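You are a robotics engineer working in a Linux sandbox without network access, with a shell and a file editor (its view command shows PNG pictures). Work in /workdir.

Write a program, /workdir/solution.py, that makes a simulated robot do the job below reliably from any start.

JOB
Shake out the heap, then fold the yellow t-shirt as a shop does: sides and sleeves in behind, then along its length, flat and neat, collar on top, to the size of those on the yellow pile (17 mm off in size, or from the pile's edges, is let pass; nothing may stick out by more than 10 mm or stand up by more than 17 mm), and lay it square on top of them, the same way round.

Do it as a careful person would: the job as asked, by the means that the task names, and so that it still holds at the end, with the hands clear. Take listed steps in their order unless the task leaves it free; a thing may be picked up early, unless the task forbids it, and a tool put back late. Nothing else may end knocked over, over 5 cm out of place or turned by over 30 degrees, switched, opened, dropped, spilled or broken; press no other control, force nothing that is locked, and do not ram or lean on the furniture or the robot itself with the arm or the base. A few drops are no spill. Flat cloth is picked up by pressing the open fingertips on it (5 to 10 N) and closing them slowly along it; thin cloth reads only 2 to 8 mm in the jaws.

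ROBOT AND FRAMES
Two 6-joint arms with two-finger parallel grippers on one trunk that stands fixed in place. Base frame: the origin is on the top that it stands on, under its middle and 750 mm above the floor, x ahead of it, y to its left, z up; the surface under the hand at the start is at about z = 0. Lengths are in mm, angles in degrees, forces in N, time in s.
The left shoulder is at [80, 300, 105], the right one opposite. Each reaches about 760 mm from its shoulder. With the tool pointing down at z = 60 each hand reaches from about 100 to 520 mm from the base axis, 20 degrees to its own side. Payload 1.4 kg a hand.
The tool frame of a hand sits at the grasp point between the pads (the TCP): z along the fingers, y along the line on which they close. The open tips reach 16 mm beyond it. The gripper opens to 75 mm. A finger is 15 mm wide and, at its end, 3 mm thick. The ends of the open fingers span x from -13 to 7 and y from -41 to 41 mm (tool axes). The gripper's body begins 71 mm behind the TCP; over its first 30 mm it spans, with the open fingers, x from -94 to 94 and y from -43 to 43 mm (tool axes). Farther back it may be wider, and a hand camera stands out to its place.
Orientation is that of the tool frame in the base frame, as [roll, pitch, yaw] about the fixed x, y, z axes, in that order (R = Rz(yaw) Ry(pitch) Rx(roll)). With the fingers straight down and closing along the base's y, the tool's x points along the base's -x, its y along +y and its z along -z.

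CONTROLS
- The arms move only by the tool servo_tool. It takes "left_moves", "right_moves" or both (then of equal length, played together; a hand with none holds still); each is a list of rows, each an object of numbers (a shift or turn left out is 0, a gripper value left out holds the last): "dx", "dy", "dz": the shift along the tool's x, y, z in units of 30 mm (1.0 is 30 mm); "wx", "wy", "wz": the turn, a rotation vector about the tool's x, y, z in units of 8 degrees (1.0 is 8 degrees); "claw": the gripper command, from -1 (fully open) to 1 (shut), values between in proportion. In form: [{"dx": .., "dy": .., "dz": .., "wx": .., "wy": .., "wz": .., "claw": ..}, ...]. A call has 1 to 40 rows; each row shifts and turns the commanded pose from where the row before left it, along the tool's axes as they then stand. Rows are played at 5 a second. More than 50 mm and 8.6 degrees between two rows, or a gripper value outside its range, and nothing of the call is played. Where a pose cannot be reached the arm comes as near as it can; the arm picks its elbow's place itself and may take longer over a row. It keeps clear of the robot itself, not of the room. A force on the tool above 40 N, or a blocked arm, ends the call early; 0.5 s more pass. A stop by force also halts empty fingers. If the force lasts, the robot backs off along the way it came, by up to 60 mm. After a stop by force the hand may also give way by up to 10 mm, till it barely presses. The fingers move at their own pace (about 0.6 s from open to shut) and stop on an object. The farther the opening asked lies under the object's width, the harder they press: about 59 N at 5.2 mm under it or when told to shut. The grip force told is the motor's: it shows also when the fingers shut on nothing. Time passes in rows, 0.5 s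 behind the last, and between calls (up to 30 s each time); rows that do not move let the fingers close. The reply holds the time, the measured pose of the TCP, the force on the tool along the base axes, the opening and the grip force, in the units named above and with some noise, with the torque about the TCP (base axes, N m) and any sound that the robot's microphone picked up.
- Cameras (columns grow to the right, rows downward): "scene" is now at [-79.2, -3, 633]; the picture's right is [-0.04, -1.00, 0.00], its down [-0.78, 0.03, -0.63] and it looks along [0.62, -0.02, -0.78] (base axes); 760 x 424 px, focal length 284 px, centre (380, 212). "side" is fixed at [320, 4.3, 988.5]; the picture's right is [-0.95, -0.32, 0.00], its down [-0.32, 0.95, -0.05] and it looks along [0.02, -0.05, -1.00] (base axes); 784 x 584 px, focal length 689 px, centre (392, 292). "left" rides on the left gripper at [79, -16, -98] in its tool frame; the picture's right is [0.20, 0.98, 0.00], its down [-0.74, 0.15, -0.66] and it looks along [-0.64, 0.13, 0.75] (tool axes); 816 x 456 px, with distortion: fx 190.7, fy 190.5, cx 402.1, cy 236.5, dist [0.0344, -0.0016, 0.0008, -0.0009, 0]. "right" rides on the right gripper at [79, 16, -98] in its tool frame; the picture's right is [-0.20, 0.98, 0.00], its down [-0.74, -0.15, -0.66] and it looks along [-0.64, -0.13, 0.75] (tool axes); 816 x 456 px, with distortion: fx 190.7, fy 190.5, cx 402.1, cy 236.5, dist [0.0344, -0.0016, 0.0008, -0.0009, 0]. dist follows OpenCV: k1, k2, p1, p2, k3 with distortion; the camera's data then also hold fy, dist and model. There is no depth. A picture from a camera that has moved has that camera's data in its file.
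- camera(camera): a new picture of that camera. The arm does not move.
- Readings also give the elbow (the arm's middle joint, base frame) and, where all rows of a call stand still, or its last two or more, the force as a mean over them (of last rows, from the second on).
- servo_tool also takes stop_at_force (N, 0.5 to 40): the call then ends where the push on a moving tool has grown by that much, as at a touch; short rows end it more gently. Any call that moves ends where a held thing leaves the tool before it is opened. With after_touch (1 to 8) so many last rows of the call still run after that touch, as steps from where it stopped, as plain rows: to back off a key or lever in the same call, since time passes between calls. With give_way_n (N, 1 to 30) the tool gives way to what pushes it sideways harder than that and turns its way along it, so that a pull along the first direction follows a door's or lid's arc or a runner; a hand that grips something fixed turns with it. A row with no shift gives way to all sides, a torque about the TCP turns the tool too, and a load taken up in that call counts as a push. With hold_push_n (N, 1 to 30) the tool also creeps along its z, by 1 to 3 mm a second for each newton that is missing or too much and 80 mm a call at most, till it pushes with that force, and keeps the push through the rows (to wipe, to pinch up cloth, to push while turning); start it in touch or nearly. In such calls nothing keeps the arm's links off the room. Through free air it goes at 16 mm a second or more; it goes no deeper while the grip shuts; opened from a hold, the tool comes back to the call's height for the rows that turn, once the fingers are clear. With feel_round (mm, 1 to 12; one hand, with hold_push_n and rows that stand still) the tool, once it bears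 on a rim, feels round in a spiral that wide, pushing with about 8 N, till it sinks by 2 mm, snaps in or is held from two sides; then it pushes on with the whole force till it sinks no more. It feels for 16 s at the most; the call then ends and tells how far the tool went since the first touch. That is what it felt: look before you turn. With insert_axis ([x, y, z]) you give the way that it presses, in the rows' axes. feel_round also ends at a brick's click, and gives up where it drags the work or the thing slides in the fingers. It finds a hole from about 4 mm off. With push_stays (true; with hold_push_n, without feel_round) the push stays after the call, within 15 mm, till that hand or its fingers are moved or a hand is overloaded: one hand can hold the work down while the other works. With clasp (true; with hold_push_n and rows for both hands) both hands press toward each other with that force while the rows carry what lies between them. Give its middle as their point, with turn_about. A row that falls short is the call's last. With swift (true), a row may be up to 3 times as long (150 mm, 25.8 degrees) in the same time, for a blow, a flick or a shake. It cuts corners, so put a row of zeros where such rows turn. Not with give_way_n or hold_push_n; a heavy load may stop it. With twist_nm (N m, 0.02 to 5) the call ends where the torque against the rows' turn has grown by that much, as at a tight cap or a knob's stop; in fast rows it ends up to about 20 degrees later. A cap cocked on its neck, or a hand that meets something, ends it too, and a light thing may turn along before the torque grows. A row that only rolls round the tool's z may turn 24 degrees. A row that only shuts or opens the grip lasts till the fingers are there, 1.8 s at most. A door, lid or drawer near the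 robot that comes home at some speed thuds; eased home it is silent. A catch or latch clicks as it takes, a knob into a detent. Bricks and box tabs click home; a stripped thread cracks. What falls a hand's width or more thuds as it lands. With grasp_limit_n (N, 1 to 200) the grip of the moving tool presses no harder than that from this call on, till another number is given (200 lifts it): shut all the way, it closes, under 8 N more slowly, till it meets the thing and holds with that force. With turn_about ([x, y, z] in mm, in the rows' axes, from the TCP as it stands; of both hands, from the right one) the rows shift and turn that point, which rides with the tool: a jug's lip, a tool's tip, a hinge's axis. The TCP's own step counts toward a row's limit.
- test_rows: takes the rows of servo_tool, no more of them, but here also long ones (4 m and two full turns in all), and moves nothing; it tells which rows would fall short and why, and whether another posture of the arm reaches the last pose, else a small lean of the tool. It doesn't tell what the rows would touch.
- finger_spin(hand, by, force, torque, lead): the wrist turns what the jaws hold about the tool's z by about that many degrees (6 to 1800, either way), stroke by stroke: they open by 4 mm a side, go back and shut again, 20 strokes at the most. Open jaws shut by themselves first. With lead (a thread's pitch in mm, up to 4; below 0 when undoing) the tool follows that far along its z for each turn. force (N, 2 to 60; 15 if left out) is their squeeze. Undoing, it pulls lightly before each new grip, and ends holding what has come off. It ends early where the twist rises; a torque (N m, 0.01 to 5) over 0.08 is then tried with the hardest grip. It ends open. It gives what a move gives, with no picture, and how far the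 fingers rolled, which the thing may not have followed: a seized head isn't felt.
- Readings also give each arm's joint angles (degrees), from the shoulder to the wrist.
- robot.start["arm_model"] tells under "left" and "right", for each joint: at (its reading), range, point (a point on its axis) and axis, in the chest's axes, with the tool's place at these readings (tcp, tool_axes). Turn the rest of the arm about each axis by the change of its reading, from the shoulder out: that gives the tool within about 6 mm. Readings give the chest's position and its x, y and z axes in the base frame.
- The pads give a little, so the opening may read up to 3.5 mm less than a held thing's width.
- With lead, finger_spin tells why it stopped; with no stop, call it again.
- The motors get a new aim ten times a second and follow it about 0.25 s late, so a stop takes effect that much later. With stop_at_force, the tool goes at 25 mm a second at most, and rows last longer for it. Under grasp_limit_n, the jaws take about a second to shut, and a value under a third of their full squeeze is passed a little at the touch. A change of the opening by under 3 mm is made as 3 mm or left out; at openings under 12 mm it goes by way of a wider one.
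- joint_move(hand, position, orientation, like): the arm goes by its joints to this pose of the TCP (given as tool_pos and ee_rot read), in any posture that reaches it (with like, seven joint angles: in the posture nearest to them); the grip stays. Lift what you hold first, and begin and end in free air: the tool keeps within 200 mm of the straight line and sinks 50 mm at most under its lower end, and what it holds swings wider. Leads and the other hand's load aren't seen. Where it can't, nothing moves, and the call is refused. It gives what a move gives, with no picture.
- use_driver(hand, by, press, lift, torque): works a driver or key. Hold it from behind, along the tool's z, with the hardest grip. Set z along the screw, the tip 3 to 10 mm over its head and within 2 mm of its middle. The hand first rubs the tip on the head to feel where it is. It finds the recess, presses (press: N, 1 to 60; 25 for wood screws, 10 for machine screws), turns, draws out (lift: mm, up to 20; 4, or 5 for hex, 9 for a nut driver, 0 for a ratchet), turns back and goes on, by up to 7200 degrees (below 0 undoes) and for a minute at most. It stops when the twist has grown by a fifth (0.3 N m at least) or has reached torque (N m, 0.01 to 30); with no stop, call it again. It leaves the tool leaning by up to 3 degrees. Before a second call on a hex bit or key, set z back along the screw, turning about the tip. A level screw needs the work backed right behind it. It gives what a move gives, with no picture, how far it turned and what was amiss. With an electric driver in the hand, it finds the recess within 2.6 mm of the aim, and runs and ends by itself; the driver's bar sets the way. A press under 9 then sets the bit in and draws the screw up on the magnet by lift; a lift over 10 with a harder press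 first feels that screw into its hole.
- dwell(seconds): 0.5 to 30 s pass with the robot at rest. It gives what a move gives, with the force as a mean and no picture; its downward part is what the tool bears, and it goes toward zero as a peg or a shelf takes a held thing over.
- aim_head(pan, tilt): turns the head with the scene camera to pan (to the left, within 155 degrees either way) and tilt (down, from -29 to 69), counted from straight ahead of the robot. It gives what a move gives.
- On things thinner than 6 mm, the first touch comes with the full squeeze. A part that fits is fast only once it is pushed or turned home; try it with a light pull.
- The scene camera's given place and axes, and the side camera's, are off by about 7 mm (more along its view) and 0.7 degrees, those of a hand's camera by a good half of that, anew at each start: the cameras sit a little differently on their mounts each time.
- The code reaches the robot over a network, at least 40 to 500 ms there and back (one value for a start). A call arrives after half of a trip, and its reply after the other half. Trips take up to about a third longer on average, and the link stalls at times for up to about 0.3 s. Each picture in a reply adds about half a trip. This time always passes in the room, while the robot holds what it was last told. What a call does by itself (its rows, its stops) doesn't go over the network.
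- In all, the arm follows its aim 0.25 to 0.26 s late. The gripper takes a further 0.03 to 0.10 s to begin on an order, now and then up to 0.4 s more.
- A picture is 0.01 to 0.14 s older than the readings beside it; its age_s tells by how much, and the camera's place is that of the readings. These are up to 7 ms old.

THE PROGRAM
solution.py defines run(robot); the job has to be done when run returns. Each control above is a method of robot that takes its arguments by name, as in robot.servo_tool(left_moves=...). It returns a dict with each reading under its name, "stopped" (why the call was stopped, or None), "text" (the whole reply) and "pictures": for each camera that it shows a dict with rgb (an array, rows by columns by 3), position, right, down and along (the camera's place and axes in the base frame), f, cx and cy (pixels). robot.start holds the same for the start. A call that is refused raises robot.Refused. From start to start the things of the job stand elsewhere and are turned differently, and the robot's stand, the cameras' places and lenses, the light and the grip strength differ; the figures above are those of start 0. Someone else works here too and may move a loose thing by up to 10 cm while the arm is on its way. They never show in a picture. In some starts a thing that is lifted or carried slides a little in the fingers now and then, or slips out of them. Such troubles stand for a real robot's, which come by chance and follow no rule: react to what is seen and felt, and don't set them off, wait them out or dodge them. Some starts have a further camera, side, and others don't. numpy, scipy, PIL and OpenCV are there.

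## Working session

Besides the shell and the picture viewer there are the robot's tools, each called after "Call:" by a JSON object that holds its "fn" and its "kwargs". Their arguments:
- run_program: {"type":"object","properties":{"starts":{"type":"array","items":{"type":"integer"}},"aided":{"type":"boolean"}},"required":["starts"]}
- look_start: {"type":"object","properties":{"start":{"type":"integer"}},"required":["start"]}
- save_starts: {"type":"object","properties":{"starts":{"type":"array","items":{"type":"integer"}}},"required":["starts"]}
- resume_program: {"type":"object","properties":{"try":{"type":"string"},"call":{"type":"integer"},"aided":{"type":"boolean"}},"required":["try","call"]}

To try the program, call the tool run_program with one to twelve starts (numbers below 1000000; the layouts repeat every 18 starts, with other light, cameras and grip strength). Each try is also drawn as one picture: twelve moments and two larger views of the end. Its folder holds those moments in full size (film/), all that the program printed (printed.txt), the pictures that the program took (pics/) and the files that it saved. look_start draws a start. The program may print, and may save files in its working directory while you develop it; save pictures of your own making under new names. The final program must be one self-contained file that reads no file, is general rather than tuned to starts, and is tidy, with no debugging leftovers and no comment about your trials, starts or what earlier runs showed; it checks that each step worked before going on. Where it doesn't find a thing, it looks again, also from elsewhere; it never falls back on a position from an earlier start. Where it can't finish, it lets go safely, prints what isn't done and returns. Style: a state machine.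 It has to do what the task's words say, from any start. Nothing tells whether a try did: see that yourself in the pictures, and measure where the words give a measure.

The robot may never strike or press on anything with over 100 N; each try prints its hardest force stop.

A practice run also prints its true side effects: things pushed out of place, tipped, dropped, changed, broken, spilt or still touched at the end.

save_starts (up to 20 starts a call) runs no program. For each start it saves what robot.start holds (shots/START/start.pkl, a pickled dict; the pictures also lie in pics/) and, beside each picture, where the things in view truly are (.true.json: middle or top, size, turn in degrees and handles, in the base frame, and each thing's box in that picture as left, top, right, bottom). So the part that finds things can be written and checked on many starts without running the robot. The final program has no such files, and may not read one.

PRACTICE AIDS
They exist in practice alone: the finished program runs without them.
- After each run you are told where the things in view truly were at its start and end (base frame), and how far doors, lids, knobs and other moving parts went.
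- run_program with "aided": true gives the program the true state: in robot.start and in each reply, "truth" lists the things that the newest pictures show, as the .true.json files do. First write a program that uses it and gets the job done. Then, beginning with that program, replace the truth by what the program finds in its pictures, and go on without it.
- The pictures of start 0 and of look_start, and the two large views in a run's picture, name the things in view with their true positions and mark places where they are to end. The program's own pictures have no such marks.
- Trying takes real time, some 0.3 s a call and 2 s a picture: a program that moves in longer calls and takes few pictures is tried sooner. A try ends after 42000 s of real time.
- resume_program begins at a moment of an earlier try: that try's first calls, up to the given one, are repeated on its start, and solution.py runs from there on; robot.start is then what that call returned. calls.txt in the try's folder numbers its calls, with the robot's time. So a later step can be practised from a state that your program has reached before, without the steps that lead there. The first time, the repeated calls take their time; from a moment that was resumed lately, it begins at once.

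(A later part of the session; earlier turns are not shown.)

```bash
cd /workdir && wc -l src/*.py devx.py && cat solution.py && cat src/a_arm.py src/b_motion.py
```

```text
  136 src/a_arm.py
  247 src/b_motion.py
  238 src/c_vision.py
  245 src/d_skills.py
  350 src/e_job.py
   76 devx.py
 1292 total
exec(open('/workdir/devx.py').read())
@guarded
def run(robot):
    j=resumed(robot); j.max_troubles=1; j.stop_at='return_tray'
    j.offset={'left':np.array([-18.,-3]),'right':np.array([-10.,2])}
    j.shirt=Frame((135,0),2.5); j.go('fold_length')
"""Shakes out a heaped t-shirt, folds it as a shop does and lays it on the pile of folded ones."""
import cv2
import numpy as np
from scipy import ndimage, optimize
from scipy.spatial.transform import Rotation

# ------------------------------------------------------------------ geometry

UP = np.array([0.0, 0.0, 1.0])


def unit(v):
    v = np.asarray(v, float)
    return v / np.maximum(np.linalg.norm(v, axis=-1, keepdims=True), 1e-9)


def direction(degrees):
    return np.array([np.cos(np.radians(degrees)), np.sin(np.radians(degrees))])


def bearing(v):
    return float(np.degrees(np.arctan2(v[1], v[0])))


def wrap(degrees):
    return (degrees + 180.0) % 360.0 - 180.0


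def at(xy, z):
    return np.array([xy[0], xy[1], z], float)


def turn2(degrees):
    c, s = direction(degrees)
    return np.array([[c, -s], [s, c]])


def rotation(vectors):
    """Rotation matrices for an array of rotation vectors in degrees."""
    vectors = np.asarray(vectors, float)
    return Rotation.from_rotvec(vectors.reshape(-1, 3), degrees=True).as_matrix().reshape(vectors.shape + (3,))


def rotation_vector(matrices):
    return Rotation.from_matrix(matrices).as_rotvec(degrees=True)


def attitude(heading, lean=0.0, toward=None):
    """A hand's attitude: the swing of its fingertips from straight down (x, y), and its heading.

    The fingers close across the heading, and the hand's camera rides behind it."""
    return np.append(lean * direction(heading if toward is None else toward), heading)


def tool_frame(swing, heading):
    nil = np.zeros_like(swing[..., 0])
    lean = rotation(np.stack([swing[..., 1], -swing[..., 0], nil], -1))
    return lean @ (rotation(np.asarray(heading)[..., None] * UP) * [-1, 1, -1])


def attitude_of(frame):
    z = frame[:, 2]
    swing = unit(z[:2]) * np.degrees(np.arccos(np.clip(-z[2], -1, 1)))
    return np.append(swing, bearing(-tool_frame(swing, 0.0).T[0] @ frame[:, :2] * [-1, -1]))


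# ------------------------------------------------------------------ the arms

HANDS = ("left", "right")
SIDE = {"left": 1.0, "right": -1.0}
OTHER = {"left": "right", "right": "left"}
UPPER_ARM, FOREARM, FOREARM_BEND, WRIST, HAND, HAND_OFFSET = 264.0, 252.2, 13.8, 74.0, 166.3, 44.0
JOINT_RANGE = np.array([[-148, 148], [-88, 118], [2, 175], [-88, 88], [-88, 88], [-118, 118]], float)
TIP = 16.0
# Balls (x, y, z, radius) that cover the gripper and its camera, in the left tool's frame.
HAND_BALLS = np.array([[-4, 0, 8, 10], [-8, 53, -36, 11], [-12, -52, -28, 14], [-82, 46, -57, 11],
                       [-85, -51, -60, 12], [-45, 0, -140, 30], [90, -20, -103, 10], [29, -10, -120, 8]], float)
# Radii of the balls on the wrist, its motor, the forearm's end, the forearm, the elbow and the upper arm.
ARM_RADII = np.array([41, 41, 56, 30, 46, 62, 43, 43], float)
BALL_RADII = np.concatenate([HAND_BALLS[:, 3], ARM_RADII])


def shoulder(hand):
    return np.array([60.0, 300.0 * SIDE[hand], 105.0])


def solve_arm(hand, pos, rot):
    """For arrays of tool poses: the room left to the joint limits, and the balls that cover the arm."""
    x, z = rot[..., 0], rot[..., 2]
    base = shoulder(hand)
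    wrist = pos - HAND * z - HAND_OFFSET * x
    w = wrist - base
    out = unit(w * [1, 1, 0])
    across = np.stack([-out[..., 1], out[..., 0], out[..., 2]], -1)
    pitch = np.arctan2((z * out).sum(-1), z[..., 2])
    pitch = np.where(pitch < -np.pi / 2, pitch + 2 * np.pi, pitch)
    sin, cos = np.sin(pitch)[..., None], np.cos(pitch)[..., None]
    r = (w * out).sum(-1) - 20.0 - WRIST * sin[..., 0]
    h = w[..., 2] - WRIST * cos[..., 0]
    span = np.hypot(r, h)
    bend = np.arccos(np.clip((span ** 2 - UPPER_ARM ** 2 - FOREARM ** 2) / (2 * UPPER_ARM * FOREARM), -1, 1))
    lift = np.arctan2(r, h) - np.arctan2(FOREARM * np.sin(bend), UPPER_ARM + FOREARM * np.cos(bend))
    unrolled = cos * out - sin * UP
    roll = np.arctan2((np.cross(unrolled, x) * z).sum(-1), (unrolled * x).sum(-1))
    joints = np.degrees(np.stack([np.arctan2(out[..., 1], out[..., 0]), lift, bend, pitch - lift - bend,
                                  np.arcsin(np.clip((z * across).sum(-1), -1, 1)), roll], -1))
    joints += [0, 0, FOREARM_BEND, -FOREARM_BEND, 0, 0]
    slack = np.minimum(joints - JOINT_RANGE[:, 0], JOINT_RANGE[:, 1] - joints).min(-1)
    slack = np.minimum(slack, (UPPER_ARM + FOREARM - span) / 2)
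    root = base + 20.0 * out
    elbow = root + UPPER_ARM * (np.sin(lift)[..., None] * out + np.cos(lift)[..., None] * UP)
    knuckle = wrist - WRIST * (sin * out + cos * UP)
    local = HAND_BALLS[:, :3] * [1, SIDE[hand], 1]
    on_hand = pos[..., None, :] + local @ np.swapaxes(rot, -1, -2)
    on_arm = np.stack([wrist, wrist - 62 * unrolled, knuckle, (2 * knuckle + elbow) / 3, (knuckle + 2 * elbow) / 3,
                       elbow, (2 * elbow + root) / 3, (elbow + 2 * root) / 3], -2)
    return slack, np.concatenate([on_hand, on_arm], -2)


def body_gap(hand, balls):
    """Distance of an arm from the head's post, the arms' bases and plates, and its own upper arm."""
    n = len(HAND_BALLS)
    x, y, z = balls[..., 0], balls[..., 1], balls[..., 2]
    post = np.minimum(np.hypot(x + 0.3 * z, y) - 34, np.sqrt(x * x + y * y + np.maximum(z - 71, 0) ** 2) - 48)
    ahead, above = (x - 60) ** 2, np.maximum(z - 95, 0) ** 2
    plates = np.sqrt(ahead + np.maximum(abs(abs(y) - 300) - 87, 0) ** 2 + z * z) - 68
    other = np.sqrt(ahead + (y + 300 * SIDE[hand]) ** 2 + above) - 73
    own = np.sqrt(ahead + (y - 300 * SIDE[hand]) ** 2 + above) - 73
    gap = (np.minimum(post, other) - BALL_RADII).min(-1)
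    gap = np.minimum(gap, (np.minimum(own, plates) - BALL_RADII)[..., :n + 3].min(-1))
    return np.minimum(gap, ball_gap(balls[..., :n, :], balls[..., -3:, :], BALL_RADII[:n], BALL_RADII[-3:]))


def ball_gap(a, b, radii_a=BALL_RADII, radii_b=BALL_RADII):
    square = (a * a).sum(-1)[..., :, None] + (b * b).sum(-1)[..., None, :] - 2 * a @ np.swapaxes(b, -1, -2)
    return (np.sqrt(np.maximum(square, 0)) - radii_a[:, None] - radii_b).min((-1, -2))


# ------------------------------------------------------------------ moving

OPEN_GAP = 75.0
EXTRA_LEAN = np.arange(-30.0, 116.0, 5.0)
EXTRA_TWIST = np.arange(-48.0, 49.0, 8.0)
SLACK_WANTED, GAP_WANTED = 7.0, 18.0
DETOURS = ((130.0, 20.0), (200.0, 60.0), (60.0, 110.0))


class Trouble(Exception):
    """A step did not work; the state machine looks afresh."""


class Goal:
    """Where a hand is to be at the end of a leg. What is None stays; a firm attitude is not to be bent."""

    def __init__(self, pos=None, att=None, gap=None, firm=False, by=(0.0, 0.0, 0.0)):
        self.pos, self.att, self.gap, self.firm, self.by = pos, att, gap, firm, by

    def pose_from(self, pos, att):
        return (pos if self.pos is None else self.pos) + self.by, att if self.att is None else self.att


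class Leg:
    """A straight piece of a move, for one or both hands, at so many mm a row. A free leg may take a detour."""

    def __init__(self, goals, pace=46.0, rows=1, free=False):
        self.goals, self.pace, self.rows, self.free = goals, pace, rows, free


def radial(hand, pos):
    return unit(np.asarray(pos)[..., :2] - shoulder(hand)[:2])


def rows_needed(track, pace):
    """For each step of a track, the share of a row that its shift or its turn takes."""
    frames = tool_frame(track[:, 3:5], track[:, 5])
    turns = np.linalg.norm(rotation_vector(np.swapaxes(frames[:-1], 1, 2) @ frames[1:]), axis=1)
    return np.maximum(np.linalg.norm(np.diff(track[:, :3], axis=0), axis=1) / pace, turns / 8.3)


class Arms:
    """Plans and plays moves in the base frame, and keeps track of the commanded poses."""

    def __init__(self, robot):
        self.robot = robot
        self.reading = robot.start
        self.pos, self.att = {}, {}
        self.gap = {hand: OPEN_GAP if self.opening(hand) > 20 else 0.0 for hand in HANDS}
        self.walls = []
        for hand in HANDS:
            self.adopt_reading(hand)

    def tcp(self, hand):
        return np.array(self.reading[hand + "_tool_pos"], float)

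    def frame(self, hand):
        return Rotation.from_euler("xyz", self.reading[hand + "_ee_rot"], degrees=True).as_matrix()

    def opening(self, hand):
        return self.reading[hand + "_finger_gap"]

    def balls(self, hand):
        return solve_arm(hand, self.tcp(hand), self.frame(hand))[1]

    def adopt_reading(self, hand):
        self.pos[hand], self.att[hand] = self.tcp(hand), attitude_of(self.frame(hand))

    def strain(self, hand, pos, frame, other=None):
        """How far poses fall short of the wanted room to the joint limits, the robot and the room; 0 is fine."""
        slack, balls = solve_arm(hand, pos, frame)
        gap = body_gap(hand, balls)
        if other is not None:
            gap = np.minimum(gap, ball_gap(balls, other))
        gap = np.minimum(gap, (balls[..., 3:, 2] - BALL_RADII[3:]).min(-1))
        for normal, offset in self.walls:
            gap = np.minimum(gap, (offset - balls[..., :2] @ normal - BALL_RADII).min(-1))
        return np.maximum(np.maximum((SLACK_WANTED - slack) / SLACK_WANTED, (GAP_WANTED - gap) / GAP_WANTED), 0)

    def leaned_clear(self, hand, pos, att, way):
        """The attitude with the least lean added in a direction that leaves the arm clear."""
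        leans = np.arange(0, 120, 2.5)
        swings = att[:2] + leans[:, None] * way
        strain = self.strain(hand, pos, tool_frame(swings, np.full(len(leans), att[2])))
        return np.append(swings[np.argmin(strain + 2e-3 * leans)], att[2])

    def goal(self, hand, pos, heading=None, lean=0.0, gap=None, aside=0.0):
        """A goal at which the hand leans along its heading, by default away from its shoulder, as far as it must."""
        heading = bearing(radial(hand, pos)) if heading is None else heading
        att = attitude(heading, lean) + at(aside * direction(heading + 90), 0.0)
        return Goal(pos, self.leaned_clear(hand, pos, att, direction(heading)), gap)

    def stance(self, wishes, play=45.0):
        """For hands that are to pinch at (place, heading): the nearest clear attitudes with level fingertips."""
        turns, leans = (a.ravel() for a in np.meshgrid(np.linspace(-play, play, 19), np.arange(-10.0, 51.0, 5.0)))
        options = []
        for hand, (xy, heading) in wishes.items():
            atts = np.array([attitude(heading + turn, lean) for turn, lean in zip(turns, leans)])
            frames = tool_frame(atts[:, :2], atts[:, 2])
            strain = np.max([self.strain(hand, at(xy, z), frames) for z in (TIP, 55.0)], 0)
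            cost = 12 * strain + 12 * strain ** 2 + (turns / 30) ** 2 + (leans / 30) ** 2
            best = np.argsort(cost)[:70]
            options.append((atts[best], cost[best], solve_arm(hand, at(xy, TIP), frames[best])[1]))
        if len(options) == 1:
            return dict(zip(wishes, options[0][0]))
        (atts, cost, balls), (other_atts, other_cost, other_balls) = options
        crowding = np.maximum(1.4 - ball_gap(balls[:, None], other_balls) / GAP_WANTED, 0)
        total = cost[:, None] + other_cost + 12 * crowding + 12 * crowding ** 2
        first, second = np.unravel_index(total.argmin(), total.shape)
        return dict(zip(wishes, (atts[first], other_atts[second])))

    def sample(self, legs, start):
        """Cuts legs into short steps: for each hand the positions, the attitudes wished and their firmness."""
        hands = [hand for hand in HANDS if any(hand in leg.goals for leg in legs)]
        track = {hand: [np.concatenate([*start[hand], [1.0]])] for hand in hands}
        ends = []
        for leg in legs:
            last, new = {hand: track[hand][-1] for hand in hands}, {}
            for hand in hands:
                goal = leg.goals.get(hand, Goal(firm=last[hand][6] > 0))
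                new[hand] = np.concatenate([*goal.pose_from(last[hand][:3], last[hand][3:6]), [float(goal.firm)]])
                if not goal.firm:
                    new[hand][3:6] = self.leaned_clear(hand, new[hand][:3], new[hand][3:6], radial(hand, new[hand]))
                was, now = (bearing(radial(hand, row[:3])) for row in (last[hand], new[hand]))
                new[hand][5] = last[hand][5] + wrap(now - was) + wrap(new[hand][5] - now) - wrap(last[hand][5] - was)
            steps = int(max(max(np.linalg.norm(new[hand][:3] - last[hand][:3]) / 14,
                                np.linalg.norm(new[hand][3:6] - last[hand][3:6]) / 7) for hand in hands)) + 1
            for hand in hands:
                rows = np.linspace(last[hand], new[hand], steps + 1)[1:]
                rows[:-1, 6] = min(last[hand][6], new[hand][6]) if len(ends) else 0.0
                track[hand].extend(rows)
            ends.append(len(track[hands[0]]) - 1)
        return {hand: np.array(rows) for hand, rows in track.items()}, ends

    def ease(self, hand, track, other):
        """Leans and twists the hand along a track, as little as will keep the arm clear."""
        pos, att = track[:, :3], track[:, 3:6]
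        if self.strain(hand, pos, tool_frame(att[:, :2], att[:, 2]), other)[1:].max() == 0:
            return att
        out = radial(hand, pos)
        swing = att[:, None, None, :2] + EXTRA_LEAN[:, None, None] * out[:, None, None, :]
        frames = tool_frame(swing, att[:, None, None, 2] + EXTRA_TWIST).astype(np.float32)
        strain = self.strain(hand, pos[:, None, None, :], frames, None if other is None else other[:, None, None])
        bent = (EXTRA_LEAN[:, None] / 40) ** 2 + (EXTRA_TWIST / 25) ** 2
        cost = 40 * strain + 60 * strain ** 2 + bent * (1 + 3000 * track[:, 6, None, None])
        total, moves = cost[0] + 1e6 * bent, []
        shifts = [(i, j) for i in (0, -1, 1) for j in (0, -1, 1)]
        for step_cost in cost[1:]:
            padded = np.pad(total, 1, constant_values=1e12)
            options = np.stack([padded[1 + i:1 + i + bent.shape[0], 1 + j:1 + j + bent.shape[1]]
                                + 0.3 * (abs(i) + abs(j)) for i, j in shifts])
            moves.append(options.argmin(0))
            total = options.min(0) + step_cost
        cells = [np.array(np.unravel_index(total.argmin(), total.shape))]
        for move in moves[::-1]:
            cells.append(cells[-1] + shifts[move[tuple(cells[-1])]])
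        cells = np.array(cells[::-1])
        extra = np.stack([EXTRA_LEAN[cells[:, 0]], EXTRA_TWIST[cells[:, 1]]], -1)
        loose = np.flatnonzero(track[:-1, 6] == 0)
        extra[loose] = (extra[loose - 1] + 2 * extra[loose] + extra[loose + 1]) / 4
        return att + np.column_stack([extra[:, :1] * out, extra[:, 1]])

    def plan(self, legs, start=None):
        """Returns the tracks of the hands that move, the steps at which the legs end, and the worst strain."""
        start = start or {hand: (self.pos[hand], self.att[hand]) for hand in HANDS}
        tracks, ends = self.sample(legs, start)

        def arm_along(hand):
            if hand not in tracks:
                pos, att = start[hand]
                return np.repeat(solve_arm(hand, pos, tool_frame(att[:2], att[2]))[1][None], ends[-1] + 1, 0)
            track = tracks[hand]
            return solve_arm(hand, track[:, :3], tool_frame(track[:, 3:5], track[:, 5]))[1]

        for order, hand in enumerate(tracks):
            other = None if order == 0 and len(tracks) == 2 else arm_along(OTHER[hand])
            tracks[hand][:, 3:6] = self.ease(hand, tracks[hand], other)
        worst = 0.0
        for hand, track in tracks.items():
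            strain = self.strain(hand, track[:, :3], tool_frame(track[:, 3:5], track[:, 5]), arm_along(OTHER[hand]))
            worst = max(worst, float(np.where(strain > strain[0], strain, np.minimum(strain, 0.9))[1:].max()))
        return tracks, ends, worst

    def with_detours(self, legs, ahead, above):
        """The legs with a waypoint put into each free one, ahead of and above its end that is nearer the arm's base."""
        places, result = {hand: (self.pos[hand], self.att[hand]) for hand in HANDS}, []
        for leg in legs:
            ends = {hand: goal.pose_from(*places[hand]) for hand, goal in leg.goals.items()}
            if leg.free:
                nearer = {hand: min(places[hand], end, key=lambda pose: np.linalg.norm(pose[0] - shoulder(hand)))
                          for hand, end in ends.items()}
                result.append(Leg({hand: Goal(pos + [ahead, 0, above], att) for hand, (pos, att) in nearer.items()}))
            result.append(leg)
            places.update(ends)
        return result

    def move(self, legs, **options):
        tracks, ends, strain = self.plan(legs)
        direct = legs
        for detour in DETOURS if any(leg.free for leg in legs) else ():
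            if strain > 0.6:
                longer = self.with_detours(direct, *detour)
                plan = self.plan(longer)
                if plan[2] < strain:
                    legs, (tracks, ends, strain) = longer, plan
        if strain > 1.3:
            raise Trouble("no clear way for the arm")
        rows = {hand: [] for hand in tracks}
        first = 0
        for leg, last in zip(legs, ends):
            effort = np.max([rows_needed(track[first:last + 1], leg.pace) for track in tracks.values()], 0)
            clock = np.concatenate([[0], np.cumsum(effort + 1e-6)])
            count = max(leg.rows, int(np.ceil(clock[-1] - 1e-3)))
            for hand, track in tracks.items():
                goal = leg.goals.get(hand, Goal())
                gaps = np.linspace(self.gap[hand], self.gap[hand] if goal.gap is None else goal.gap, count + 1)[1:]
                for moment, gap in zip(np.linspace(0, clock[-1], count + 1)[1:], gaps):
                    pose = np.array([np.interp(moment, clock, track[first:last + 1, k]) for k in range(6)])
                    rows[hand].append(self.row_to(hand, pose[:3], pose[3:], gap))
            first = last
        self.play(rows, **options)

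    def row_to(self, hand, pos, att, gap):
        frame = tool_frame(self.att[hand][:2], self.att[hand][2])
        shift = frame.T @ (pos - self.pos[hand]) / 30.0
        turn = rotation_vector(frame.T @ tool_frame(att[:2], att[2])) / 8.0
        self.pos[hand], self.att[hand], self.gap[hand] = pos, att, gap
        values = [*shift, *turn, 1.0 - 2.0 * gap / OPEN_GAP]
        return {key: float(value) for key, value in zip(("dx", "dy", "dz", "wx", "wy", "wz", "claw"), values)}

    def play(self, rows, **options):
        count = len(next(iter(rows.values())))
        for first in range(0, count, 40):
            moves = {hand + "_moves": part[first:first + 40] for hand, part in rows.items()}
            self.reading = self.robot.servo_tool(**moves, **options)
            if self.reading["stopped"]:
                break
        pressing = {hand: self.pos[hand][2] < self.tcp(hand)[2] and self.pos[hand][2] < 70 for hand in rows}
        astray = [hand for hand in rows
                  if np.linalg.norm(self.tcp(hand) - self.pos[hand]) > (45 if pressing[hand] else 28)]
        if self.reading["stopped"] or astray:
            for hand in rows:
                self.adopt_reading(hand)
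                self.gap[hand] = self.opening(hand) if self.opening(hand) > 18 else 0.0
            raise Trouble("a move ended short of its goal")
```

```bash
cd /workdir && cat src/c_vision.py
```

```text
# ------------------------------------------------------------------ seeing

PILE_TOP, RIM_TOP, TRAY_MARGIN = 46.0, 22.0, 25.0


class Frame:
    """A place on the table with a heading: u runs along the heading, v to its left."""

    def __init__(self, origin, heading=0.0):
        self.origin, self.heading = np.array(origin[:2], float), float(heading)

    def place(self, uv):
        return self.origin + np.asarray(uv, float) @ turn2(self.heading).T

    def local(self, xy):
        return (np.asarray(xy, float)[..., :2] - self.origin) @ turn2(self.heading)

    def point(self, u, v, z):
        return at(self.place([u, v]), z)

    def moved(self, u, v, turn=0.0):
        return Frame(self.place([u, v]), self.heading + turn)

    def box(self, half_length, half_width):
        return self.place(np.array([[1, 1], [1, -1], [-1, -1], [-1, 1]]) * [half_length, half_width])


def raster(first, second, step):
    return np.stack(np.meshgrid(np.arange(*first, step), np.arange(*second, step), indexing="ij"), -1)


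def raised(xy, z):
    return np.concatenate([xy, np.broadcast_to(z, xy.shape[:-1])[..., None]], -1)


def pieces(mask, least=1):
    """The connected pieces of a mask, the largest first."""
    labels, _ = ndimage.label(mask)
    sizes = np.bincount(labels.ravel())[1:]
    return [labels == k + 1 for k in np.argsort(-sizes)[:8] if sizes[k] >= least]


class View:
    """A picture, sorted by colour into yellow cloth (with its print), wood and dark things."""

    def __init__(self, picture):
        self.picture = picture
        self.position = np.array(picture["position"], float)
        self.axes = np.array([picture["right"], picture["down"], picture["along"]], float)
        rgb = cv2.GaussianBlur(picture["rgb"][..., :3].astype(np.float32), (0, 0), 0.7) + 6
        warmth, redness = np.log(rgb[..., 0] / rgb[..., 2]), np.log(rgb[..., 0] / rgb[..., 1])
        self.light = rgb.mean(-1)
        vivid = warmth[warmth > 0.85]
        level = np.clip(np.median(vivid) - 0.33, 0.6, 0.9) if vivid.size > 300 else 0.72
        yellow = ndimage.binary_opening((warmth > level) & (redness < 0.6 * warmth), np.ones((2, 2)))
        self.wood = (warmth > level - 0.55) & (warmth < level - 0.1) & (redness < 0.3 * warmth + 0.04)
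        if yellow.any():
            sheen = (warmth > level - 0.24) & (redness > np.median(redness[yellow]) - 0.09) & (redness < 0.6 * warmth)
            yellow = ndimage.binary_dilation(yellow, iterations=4, mask=sheen)
        self.dark = (warmth < level - 0.45) & (self.light < 0.8 * np.median(self.light[self.wood | yellow]))
        self.ink = ((warmth < level - 1.15) | (redness > np.maximum(0.6, 0.75 * warmth))) & (self.light > 20)
        holes, _ = ndimage.label(ndimage.binary_fill_holes(yellow) & ~yellow)
        self.print = np.isin(holes, np.setdiff1d(holes[self.ink], 0))
        self.cloth = yellow | self.print

    def pixels(self, points):
        p = self.picture
        x, y, z = np.moveaxis((points - self.position) @ self.axes.T, -1, 0)
        x, y = x / np.maximum(z, 1e-3), y / np.maximum(z, 1e-3)
        k1, k2, p1, p2, k3 = p["dist"] if p.get("dist") is not None else np.zeros(5)
        r2 = np.minimum(x * x + y * y, 9.0)
        scale = 1 + r2 * (k1 + r2 * (k2 + r2 * k3))
        u = p["cx"] + p["f"] * (x * scale + 2 * p1 * x * y + p2 * (r2 + 2 * x * x))
        v = p["cy"] + (p.get("fy") or p["f"]) * (y * scale + p1 * (r2 + 2 * y * y) + 2 * p2 * x * y)
        return np.where((z > 1)[..., None], np.clip(np.stack([u, v], -1) - 0.5, -9e3, 9e3), -9e3).astype(np.float32)

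    def sample(self, image, points):
        pixels = self.pixels(points).reshape(len(points), -1, 2)
        return cv2.remap(image.astype(np.float32), pixels, None, cv2.INTER_LINEAR).reshape(points.shape[:-1])

    def shows(self, mask, points):
        return self.sample(mask, points) > 0.5

    def covers(self, points):
        return self.shows(np.ones_like(self.light), points)

    def ignore(self, points):
        """Takes no cloth from the part of the picture that these points span."""
        if ((points - self.position) @ self.axes[2]).min() > 20:
            spanned = np.zeros(self.light.shape, np.uint8)
            cv2.fillConvexPoly(spanned, cv2.convexHull(np.round(self.pixels(points)).astype(np.int32)), 1)
            self.cloth, self.print = self.cloth & (spanned == 0), self.print & (spanned == 0)


class Shape:
    """A silhouette as a mask on a raster, with ways to measure its outline."""

    def __init__(self, mask, grid, marked=None):
        self.mask, self.grid = mask, grid
        self.step = grid[1, 0, 0] - grid[0, 0, 0]
        self.points = grid[mask]
        self.area = len(self.points) * self.step ** 2
        self.marks = grid[mask & marked] if marked is not None else grid[:0, 0]
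        self.print_area = len(self.marks) * self.step ** 2

    def extent(self, axis):
        return self.points[:, axis].min(), self.points[:, axis].max()

    def tip(self, way, depth=4.0):
        """The point that lies farthest in a direction."""
        along = self.points @ unit(way)
        outer = self.points[along > along.max() - depth]
        middle = outer[np.argmin(np.linalg.norm(outer - np.median(outer, 0), axis=1))]
        return middle + (along.max() - middle @ unit(way)) * unit(way)

    def core(self):
        """The middle of the part that lies deepest inside."""
        depth = ndimage.distance_transform_edt(np.pad(self.mask, 1))[1:-1, 1:-1]
        return self.grid[pieces(depth > 0.6 * depth.max())[0]].mean(0)

    def inward(self, point, reach=45.0):
        """The direction from a point of the outline into the cloth near it."""
        return unit(self.points[np.linalg.norm(self.points - point, axis=1) < reach].mean(0) - point)

    def border(self, axis, sign, low, high):
        """The outermost points along an axis, for the stretch of the other axis from low to high."""
        mask, grid = (self.mask, self.grid) if axis == 1 else (self.mask.T, self.grid.swapaxes(0, 1))
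        mask, grid = (mask[:, ::-1], grid[:, ::-1]) if sign > 0 else (mask, grid)
        lines = np.flatnonzero(mask.any(1) & (grid[:, 0, 1 - axis] >= low) & (grid[:, 0, 1 - axis] <= high))
        if len(lines) < 3:
            raise Trouble("an edge is not where it was expected")
        return grid[lines, mask[lines].argmax(1)] + sign * self.step / 2 * np.eye(2)[axis]

    def edge(self, axis, sign, low, high):
        """A straight edge: its place at the middle of the stretch, and its slope."""
        points = self.border(axis, sign, low, high)
        along, across = points[:, 1 - axis] - (low + high) / 2, points[:, axis]
        half = len(points) // 2
        slope = np.median((across[-half:] - across[:half]) / (along[-half:] - along[:half]))
        return float(np.median(across - slope * along)), float(slope)


class Drape(Shape):
    """The silhouette of cloth that hangs from a height, as v and z."""

    def __init__(self, mask, grid, marked, top):
        super().__init__(mask, grid, marked)
        self.top = top

    def depths(self, places):
        return np.array([self.top - self.points[abs(self.points[:, 0] - v) < 8, 1].min(initial=self.top) for v in places])


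def lying(view, frame, u_range, v_range, heights=(4.0,), step=2.0):
    """The largest piece of cloth in a part of a frame; of a thick thing, what shows at all the heights."""
    grid = raster(u_range, v_range, step)
    mask = np.all([view.shows(view.cloth, raised(frame.place(grid), z)) for z in heights], 0)
    found = pieces(mask, 3000 / step ** 2)
    if not found:
        raise Trouble("no cloth is seen on the table")
    return Shape(found[0], grid, view.shows(view.print, raised(frame.place(grid), max(heights))))


def hanging(view, frame, v_range, top):
    """The cloth that hangs in the upright plane u = 0 of a frame, as v and height."""
    grid = raster(v_range, (-40.0, top), 3.0)
    points = raised(frame.place(grid[..., :1] * [0, 1]), grid[..., 1])
    found = [piece for piece in pieces(view.shows(view.cloth, points), 400) if grid[piece][:, 1].max() > top - 90]
    if not found:
        raise Trouble("no cloth hangs from the hand")
    return Drape(found[0], grid, view.shows(view.print, points), top)


def table_edges(views):
    """The four edges of the table top, each as its outward normal and its distance from the origin."""
    grid = raster((-900.0, 900.0), (-900.0, 900.0), 6.0)
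    radius, floor = np.linalg.norm(grid, axis=-1), raised(grid, 0.0)
    seen = np.any([view.covers(floor) for view in views], 0) & (radius < 900)
    wood = ndimage.binary_opening(np.any([view.shows(view.wood, floor) for view in views], 0) & seen, np.ones((5, 5)))
    top = np.any([piece & (radius[piece].min() < 480) for piece in pieces(wood, 300)] + [radius < 20], 0)
    rim = top & ~ndimage.binary_erosion(top) & ndimage.binary_erosion(seen, iterations=3)
    if rim.sum() < 100:
        raise Trouble("the table top is not seen")

    def edge_along(heading):
        inner, outer = np.percentile(grid[top][::5] @ direction(heading), [93, 100])
        counts, bins = np.histogram(grid[rim] @ direction(heading), np.arange(inner, outer + 16, 4))
        counts = np.convolve(counts, [1, 1, 1], "same")
        return counts.max(), bins[counts.argmax()] + 5 if counts.max() > 25 else outer

    heading = max(np.arange(-60.0, 30.0), key=lambda angle: sum(edge_along(angle + 90 * k)[0] ** 2 for k in range(4)))
    return [(direction(heading + 90 * k), float(edge_along(heading + 90 * k)[1])) for k in range(4)]


class Folded:
    """A folded shirt: its frame (at its middle, heading from the collar to the fold), length and width."""

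    def __init__(self, view, frame, heights):
        for _ in range(3):
            shape = lying(view, frame, (-170, 170), (-150, 150), heights, 1.5)
            (near, far), (right, left) = shape.extent(0), shape.extent(1)
            middle = (left + right) / 2
            sides = [shape.edge(1, sign, 0.7 * near + 0.3 * far, 0.1 * near + 0.9 * far) for sign in (1, -1)]
            fold = shape.edge(0, 1, middle - 0.33 * (left - right), middle + 0.33 * (left - right))
            self.length, self.width = fold[0] - near, sides[0][0] - sides[1][0]
            turn = np.degrees(np.arctan((sides[0][1] + sides[1][1]) / 2))
            frame = frame.moved((fold[0] + near) / 2, (sides[0][0] + sides[1][0]) / 2, turn)
        self.frame, self.shape = frame, shape


class Spread:
    """A shirt that lies with its hem toward the robot: its frame (at the hem's middle), length and half width."""

    def __init__(self, view, frame, height=4.0):
        for _ in range(3):
            shape = lying(view, frame, (-70, 520), (-290, 290), (height,))
            hem = shape.edge(0, -1, -55, 55)[0]
            (left, left_slope), (right, right_slope) = (shape.edge(1, sign, hem + 40, hem + 220) for sign in (1, -1))
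            self.length, self.half = shape.extent(0)[1] - hem, (left - right) / 2
            turn = np.degrees(np.arctan((left_slope + right_slope) / 2))
            frame = frame.moved(hem + 130, (left + right) / 2, turn).moved(-130, 0)
        self.frame, self.shape = frame, lying(view, frame, (-70, 520), (-290, 290), (height,))


def pile_guess(view):
    """The rough frame of the yellow pile: the piece of cloth with a print on it and a dark tray round it."""
    grid = raster((0.0, 760.0), (-760.0, 760.0), 4.0)
    cloth = view.shows(view.cloth, raised(grid, PILE_TOP - 4)) & view.shows(view.cloth, raised(grid, RIM_TOP))
    dark, marked = view.shows(view.dark, raised(grid, RIM_TOP)), view.shows(view.print, raised(grid, PILE_TOP))
    for piece in pieces(cloth, 25000 / 16):
        away = ndimage.distance_transform_edt(~piece) * 4
        if dark[(away > 6) & (away < 18)].mean() > 0.3 and (piece & marked).sum() > 80:
            middle, _, angle = cv2.minAreaRect(grid[piece].astype(np.float32))
            fold_way = bearing(grid[piece & marked].mean(0) - middle)
            return Frame(middle, fold_way + wrap(4 * (angle - fold_way)) / 4)
    return None
```

```bash
cd /workdir && cat src/d_skills.py devx.py
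```

```text
# ------------------------------------------------------------------ skills

PRESSED, RIM_LEAN = 1.0, 16.0


class Spot:
    """A place to pinch, as the head's camera sees it, with the hand's attitude and opening."""

    def __init__(self, xy, att, gap):
        self.xy, self.att, self.gap = np.asarray(xy, float), att, gap


def facing(frame, hand, twist, forward, inward=0.0):
    """A hand's attitude in a frame: turned toward the other hand, its fingertips swung forward and inward."""
    return np.append(turn2(frame.heading) @ [forward, -SIDE[hand] * inward], frame.heading - SIDE[hand] * twist)


class Skills:
    """Looking, pinching, shaking, laying down and sliding the tray."""

    def __init__(self, robot):
        self.robot, self.arms = robot, Arms(robot)
        self.head = None
        self.work = Frame((0, 0))
        self.edges = []
        self.pile = self.pile_size = self.home = None
        self.offset = {hand: np.zeros(2) for hand in HANDS}

    # Looking

    def picture(self, camera):
        return View(self.robot.camera(camera=camera)["pictures"][camera])

    def look(self, pan, tilt):
        if self.head != (round(pan), tilt):
            self.head = (round(pan), tilt)
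            self.arms.reading = self.robot.aim_head(pan=self.head[0], tilt=tilt)
        return self.picture("scene")

    def look_at_shirt(self, tilt=57, aside=0):
        view = self.look(bearing(self.work.place([400, 0])) + aside, tilt)
        corners = self.pile.box(*self.pile_size / 2 + 12)
        view.ignore(np.concatenate([raised(corners, 0.0), raised(corners, PILE_TOP)]))
        return view

    def look_at_hanging(self, hands):
        middle = np.mean([self.arms.tcp(hand) for hand in hands], 0)
        return hanging(self.look_at_shirt(45), Frame(middle, self.work.heading), (-240.0, 240.0), middle[2])

    def room_on_table(self, xy):
        return min(offset - np.max(np.asarray(xy) @ normal) for normal, offset in self.edges)

    def behind_fingers(self, hand, view, points):
        frame, tcp = self.arms.frame(hand), self.arms.tcp(hand)
        eye, rays = (view.position - tcp) @ frame, (points - view.position) @ frame
        crossing = eye + rays * ((7.0 - eye[0]) / np.minimum(rays[..., 0], -1e-3))[..., None]
        out, back = abs(crossing[..., 1]) - self.arms.opening(hand) / 2, TIP - crossing[..., 2]
        return (back > -7) & (out < 9 + 0.8 * back) & ((out > -7 - 0.1 * back) | (back > 50))

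    def match(self, hand, scene, xy, z):
        """Matches the cloth round a place in the hand's picture to the head's, and keeps the offset between them."""
        view, step, reach = self.picture(hand), 1.5, 22
        wide = raster(*[(-(40 + reach) * step, (40.5 + reach) * step)] * 2, step)
        near, shifts = wide[reach:-reach, reach:-reach], wide[40:-40, 40:-40]
        points = raised(xy + self.offset[hand] + near, z)
        weight = np.exp(-(near ** 2).sum(-1) / (2 * 33.0 ** 2))
        weight *= view.covers(points) & ~self.behind_fingers(hand, view, points)
        seen = (2 * view.sample(view.cloth, points) - 1) * weight / max(weight.sum(), 1.0)
        expected = 2 * scene.sample(scene.cloth, raised(xy + wide, z)) - 1
        score = cv2.matchTemplate(expected.astype(np.float32), seen.astype(np.float32), cv2.TM_CCORR)
        best = np.unravel_index(np.argmax(score - 0.05 * (shifts ** 2).sum(-1) / 20.0 ** 2), score.shape)
        if score[best] < 0.6 or abs(shifts[best]).max() > (reach - 1) * step:
            raise Trouble("the cloth is no longer where it was seen")
        self.offset[hand] = self.offset[hand] - shifts[best]

    # Handling cloth

    def rest(self, hands=HANDS, high=False):
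        x, z = (270.0, 400.0) if high else (330.0, 230.0)
        return Leg({hand: self.arms.goal(hand, np.array([x, SIDE[hand] * 320, z]), lean=30) for hand in hands}, free=True)

    def shifted(self, hands, by, gap=None):
        return {hand: Goal(by=by, gap=gap) for hand in hands}

    def abreast(self, u, half, z, lean):
        return Leg({hand: self.arms.goal(hand, self.work.point(u, SIDE[hand] * half, z), lean=lean) for hand in HANDS})

    def along_hem(self, u, half, z, lean, twist=90.0, **pace):
        """A leg for hands that hold the hem flat between their pads."""
        return Leg({hand: Goal(self.work.point(u, SIDE[hand] * half, z), facing(self.work, hand, twist, lean))
                    for hand in HANDS}, **pace)

    def over(self, spots, z, gap=None, **pace):
        return Leg({hand: Goal(at(spot.xy + self.offset[hand], z), spot.att, spot.gap if gap is None else gap, True)
                    for hand, spot in spots.items()}, **pace)

    def sight(self, spots, scene, hover, level):
        """Brings the hands over their spots and has their cameras check them."""
        self.arms.move([Leg({hand: Goal(at(spot.xy + self.offset[hand], hover + 45), spot.att, spot.gap)
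                             for hand, spot in spots.items()}, free=True), self.over(spots, hover)])
        for hand, spot in spots.items():
            self.match(hand, scene, spot.xy, level)

    def pinch(self, spots, scene, hover=48.0, level=4.0):
        self.sight(spots, scene, hover, level)
        self.arms.move([self.over(spots, hover - 18, pace=22), self.over(spots, PRESSED, pace=15),
                        self.over(spots, PRESSED, gap=0.0, rows=2)])
        self.check_grip(spots)

    def take(self, find_spots, **options):
        """Looks, pinches the spots that find_spots gives for the picture, and tries anew if that fails."""
        for tries_left in (2, 1, 0):
            scene = self.look_at_shirt()
            spots = find_spots(scene)
            try:
                self.pinch(spots, scene, **options)
                return spots
            except Trouble:
                if not tries_left:
                    raise
                self.arms.move(self.release(spots) + [self.rest(spots)])

    def spots(self, frame, wishes, gap, play=45.0):
        """The spots for hands that are to pinch at (u, v, heading) of a frame."""
        places = {hand: frame.place(wish[:2]) for hand, wish in wishes.items()}
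        atts = self.arms.stance({hand: (places[hand] + self.offset[hand], frame.heading + wish[2])
                                 for hand, wish in wishes.items()}, play)
        return {hand: Spot(places[hand], atts[hand], gap) for hand in wishes}

    def tip_spot(self, hand, shape, way):
        """The spot at which the fingers straddle the tip of the cloth that points farthest in a direction."""
        tip = shape.tip(way)
        inward = shape.inward(tip)
        straight = bearing(radial(hand, self.work.place(tip))) - self.work.heading
        heading = straight + np.clip(wrap(2 * (bearing(inward) - straight)) / 2, -45, 45)
        return self.spots(self.work, {hand: (*(tip + 14 * inward), heading)}, 42.0)

    def arcs(self, ends, bow):
        """The legs that turn pinched edges over, each on a bow from where it lies to its end, a place and attitude."""
        def on_bow(hand, angle):
            start, (end, att), share = at(self.arms.pos[hand], TIP), ends[hand], (1 - np.cos(angle)) / 2
            height = bow * np.linalg.norm(end[:2] - start[:2]) / 2
            return Goal(start + (end - start) * share + height * np.sin(angle) * UP,
                        self.arms.att[hand] + (att - self.arms.att[hand]) * share)

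        return [Leg({hand: on_bow(hand, angle) for hand in ends}, pace=34) for angle in np.radians([25, 55, 90, 125, 155, 180])]

    def check_grip(self, hands):
        if min(self.arms.opening(hand) for hand in hands) < 0.7:
            raise Trouble("the fingers hold nothing")

    def release(self, hands, gap=30.0, rise=65.0, away=(0.0, 0.0)):
        return [Leg({hand: Goal(gap=gap) for hand in hands}), Leg({hand: Goal(by=at(away, rise)) for hand in hands})]

    def shake(self, hands, stroke=100.0, times=2):
        arms = self.arms
        tops = {hand: arms.pos[hand].copy() for hand in hands}
        arms.play({hand: [arms.row_to(hand, tops[hand] - drop * UP, arms.att[hand], 0.0)
                          for drop in (stroke, 0.0) * times] for hand in hands}, swift=True)
        self.check_grip(hands)

    def tauten(self, limit, step=20.0):
        """Parts the hands till the cloth between them pulls; returns half of its span."""
        def half(place):
            return (self.work.local(place("left"))[1] - self.work.local(place("right"))[1]) / 2

        def part(by):
            way = at(direction(self.work.heading + 90), 0.0)
            self.arms.move([Leg({hand: Goal(self.arms.pos[hand] + SIDE[hand] * by * way) for hand in HANDS})])

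        while half(self.arms.pos.get) - half(self.arms.tcp) < 7 and half(self.arms.pos.get) < limit:
            part(step)
        strain = half(self.arms.pos.get) - half(self.arms.tcp)
        if strain > 13:
            part(7 - strain)
        self.check_grip(HANDS)
        return half(self.arms.tcp)

    def let_go(self):
        """Lowers what is held to the middle of the table, opens the hands and withdraws them."""
        arms = self.arms
        aloft = [hand for hand in HANDS if arms.gap[hand] == 0 and arms.opening(hand) > 0.7 and arms.pos[hand][2] > 110]
        idle = [hand for hand in HANDS if hand not in aloft]
        steps = [lambda: self.release(idle) + [self.rest(idle)]] * bool(idle)
        if aloft:
            spread = 130.0 * (len(aloft) - 1)
            steps.append(lambda: [Leg({hand: arms.goal(hand, self.work.point(330, SIDE[hand] * spread, 150), lean=20)
                                       for hand in aloft})])
            steps.append(lambda: self.release(aloft) + [self.rest(aloft)])
        for legs in steps:
            try:
                arms.move(legs(), grasp_limit_n=200)
            except Trouble:
                arms.move([Leg({hand: Goal(gap=40.0) for hand in idle or aloft})])

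    # The tray

    def find_pile(self):
        """Finds the bare pile: where it was last, or else anywhere on the table."""
        self.arms.move([self.rest(high=True)])
        pans = [] if self.pile is None else [bearing(self.pile.origin + [80, 0])]
        for pan in pans + [-35, 0, 35, -70, 70]:
            view = self.look(pan, 54)
            guess = pile_guess(view)
            if guess is not None and view.covers(raised(guess.box(150, 125), RIM_TOP)).all():
                found = Folded(view, guess, (PILE_TOP - 6, RIM_TOP))
                self.pile = found.frame
                return view, found
        raise Trouble("the yellow pile is not seen")

    def rim_goal(self, pile, z, out=0.0, gap=None):
        place = pile.point(0, -self.pile_size[1] / 2 - TRAY_MARGIN - out, z)
        att = self.arms.goal("right", at(place, max(z, 70)), pile.heading, aside=RIM_LEAN).att
        return {"right": Goal(place, att, gap, z < 70)}

    def slide_tray(self, target):
        """Takes the tray by the middle of its right rim and slides it till the pile is at the target."""
        arms, pile = self.arms, Frame(self.pile.origin + self.offset["right"], self.pile.heading)
        arms.move([Leg(self.rim_goal(pile, 150, 10, 22.0)), Leg(self.rim_goal(pile, 66, 6))])
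        view = self.picture("right")
        rim = pile.moved(0, -self.pile_size[1] / 2 - TRAY_MARGIN)
        grid = raster((-90.0, 0.0), (-45.0, 45.0), 1.0)
        tray = pieces(view.shows(view.dark, raised(rim.place(grid), RIM_TOP)), 300)
        across = np.percentile(Shape(tray[0], grid).border(1, -1, -90, 0)[:, 1], 70) if tray else -np.inf
        if across < -40:
            raise Trouble("the tray's rim is not where it was seen")
        pile = pile.moved(0, across + 2)
        target = Frame(target.origin + pile.origin - self.pile.origin, target.heading)
        for aside in (0.0, -6.0, 6.0):
            arms.move([Leg(self.rim_goal(pile, 50, 6 + aside)), Leg(self.rim_goal(pile, 25, 6 + aside), pace=9)])
            if arms.tcp("right")[2] < 33:
                pile, target = pile.moved(0, -aside), target.moved(0, -aside)
                break
            arms.move([Leg(self.shifted(["right"], 28 * UP))])
        else:
            raise Trouble("the fingers do not get down round the tray's rim")
        arms.move([Leg(self.rim_goal(pile, 25, 0, 0.0), rows=2)], grasp_limit_n=25)
        self.check_grip(["right"])
        self.home = self.home or self.pile
        arms.move([Leg(self.rim_goal(target, 26), pace=18)])
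        arms.move([Leg(self.rim_goal(target, 26, 2, 16.0)), Leg(self.rim_goal(target, 60, 10), pace=20),
                   Leg(self.rim_goal(target, 150, 20))], grasp_limit_n=200)
        self.pile = Frame(target.origin - pile.origin + self.pile.origin, target.heading)
import time, os, builtins, glob, pickle, traceback
for _f in sorted(glob.glob('/workdir/src/[a-z]_*.py')): exec(compile(open(_f).read(),_f,'exec'))
np.set_printoptions(precision=1, suppress=True, linewidth=200)
def log(*a):
    with open('log.txt','a') as f: builtins.print(*a,file=f)
def variant(): return int(os.getcwd().split('start')[-1].split('_')[0])
def I(v): return np.round(v).astype(int).tolist()
class Spy:
    """logs every call of the robot"""
    def __init__(s,robot): s._r=robot; s.start=robot.start; s.Refused=robot.Refused; s.t0=time.time(); s.truth=robot.start.get('truth'); s.tag=''; s.arms=None; s.n=0; s.cpu=0; s.t=0
    def thing(s,name):
        for t in s.truth or []:
            if t['name']==name: return t
    def shirt(s): return s.thing('yellow t-shirt')
    def __getattr__(s,name):
        f=getattr(s._r,name)
        def g(**k):
            cpu=time.process_time()-s.cpu; r=f(**k); s.n+=1; s.cpu=time.process_time(); s.t=r.get('t',s.t)
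            if r.get('truth'): s.truth=r['truth']
            o=f" #{s.n} [{time.time()-s.t0:.0f}s t={r.get('t','')}] {'' if name=='servo_tool' else name} {k.get('camera','')}{s.tag} {r['stopped'] or ''}"; s.tag=''
            if name=='servo_tool':
                for h in HANDS:
                    if h+'_moves' in k:
                        p=np.array(r[h+'_tool_pos']); o+=f" | {h[0]}{len(k[h+'_moves'])} {I(p)}"+(f" e{I(p-s.arms.pos[h])} a{I(s.arms.att[h])}" if s.arms else '')+f" F{I(r[h+'_wrist_force'])} g{r[h+'_finger_gap']}/{r[h+'_grip_force']:.0f}"
                ex=[l for l in r['text'].split('\n') if not l.startswith(('t:','left_','right_','chest','head pan','left joints allow','right joints allow'))]
                if ex: o+="\n   >> "+" / ".join(ex)[:400]
            t=s.shirt()
            if t and name=='camera' and k['camera'] in ('scene','side'): o+=f" {I(t['own_corners'])} n{I(t['neck'])} open {t['lies_open']} top {t['top_z']}"
            log(o.replace(', ',',')); return r
        return g
def slot(n):
    """a distinct number for each of the runs started together"""
    for i in range(n):
        try:
            os.close(os.open(f'/workdir/slots/{i}',os.O_CREAT|os.O_EXCL)); return i
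        except FileExistsError: pass
    return 0

class Stop(Exception): pass
SIDE_AFTER=('check_spread','fold_length','check_folded','check_stack')
class Dev(Job):
    """the job with logging; stops before a named state or after so many troubles"""
    stop_at=None; max_troubles=3; limit=330
    def __init__(s,robot):
        r=Spy(robot); super().__init__(r); r.arms=s.arms; s.r=r; s.troubles=0
    def step(s,state):
        n=state.__name__; log(f'= {n} t={s.r.t} #{s.r.n}')
        if n in SIDE_AFTER: s.side()
        if n==s.stop_at or s.r.t>s.limit: raise Stop()
        return state()
    def side(s):
        try: s.r.camera(camera='side')
        except s.r.Refused: pass
    def recover(s,state,trouble,k):
        log('= TROUBLE',type(trouble).__name__,trouble,'| line',[f.name for f in traceback.extract_tb(trouble.__traceback__)][3:]); s.troubles+=1
        if s.troubles>=s.max_troubles: raise Stop()
        return super().recover(state,trouble,k)
    def look_at_hanging(s,hands):
        sh=super().look_at_hanging(hands); log(f'=   hang area {sh.area/1000:.0f}k print {sh.print_area:.0f} at {I(sh.marks.mean(0)) if len(sh.marks) else None} depths {I(sh.depths(np.arange(-100,101,40)))} half {s.half_span:.0f}'); return sh
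    def match(s,hand,scene,xy,z):
        super().match(hand,scene,xy,z); log(f'    match {hand} {I(xy)} offset {I(s.offset[hand])}')
    def go(s,first=None):
        if first: s.survey=getattr(s,first)
        try: s.run()
        except Stop: log('= STOP')
        except Exception: log('= CRASH',traceback.format_exc())
        log(f'= END t={s.r.t} real {time.time()-s.r.t0:.0f}')
def resumed(robot,pile=(337,-446,6)):
    j=Dev(robot); j.pile=Frame(pile[:2],pile[2]); j.pile_size=np.array([224,186.])
    j.edges=[(direction(a),o) for a,o in ((0,555),(90,425),(180,200),(-90,900))]; j.arms.walls=j.edges[1:3]
    return j
def guarded(f):
    def g(robot):
        try: f(robot)
        except Exception: log('= CRASH',traceback.format_exc())
    return g
```

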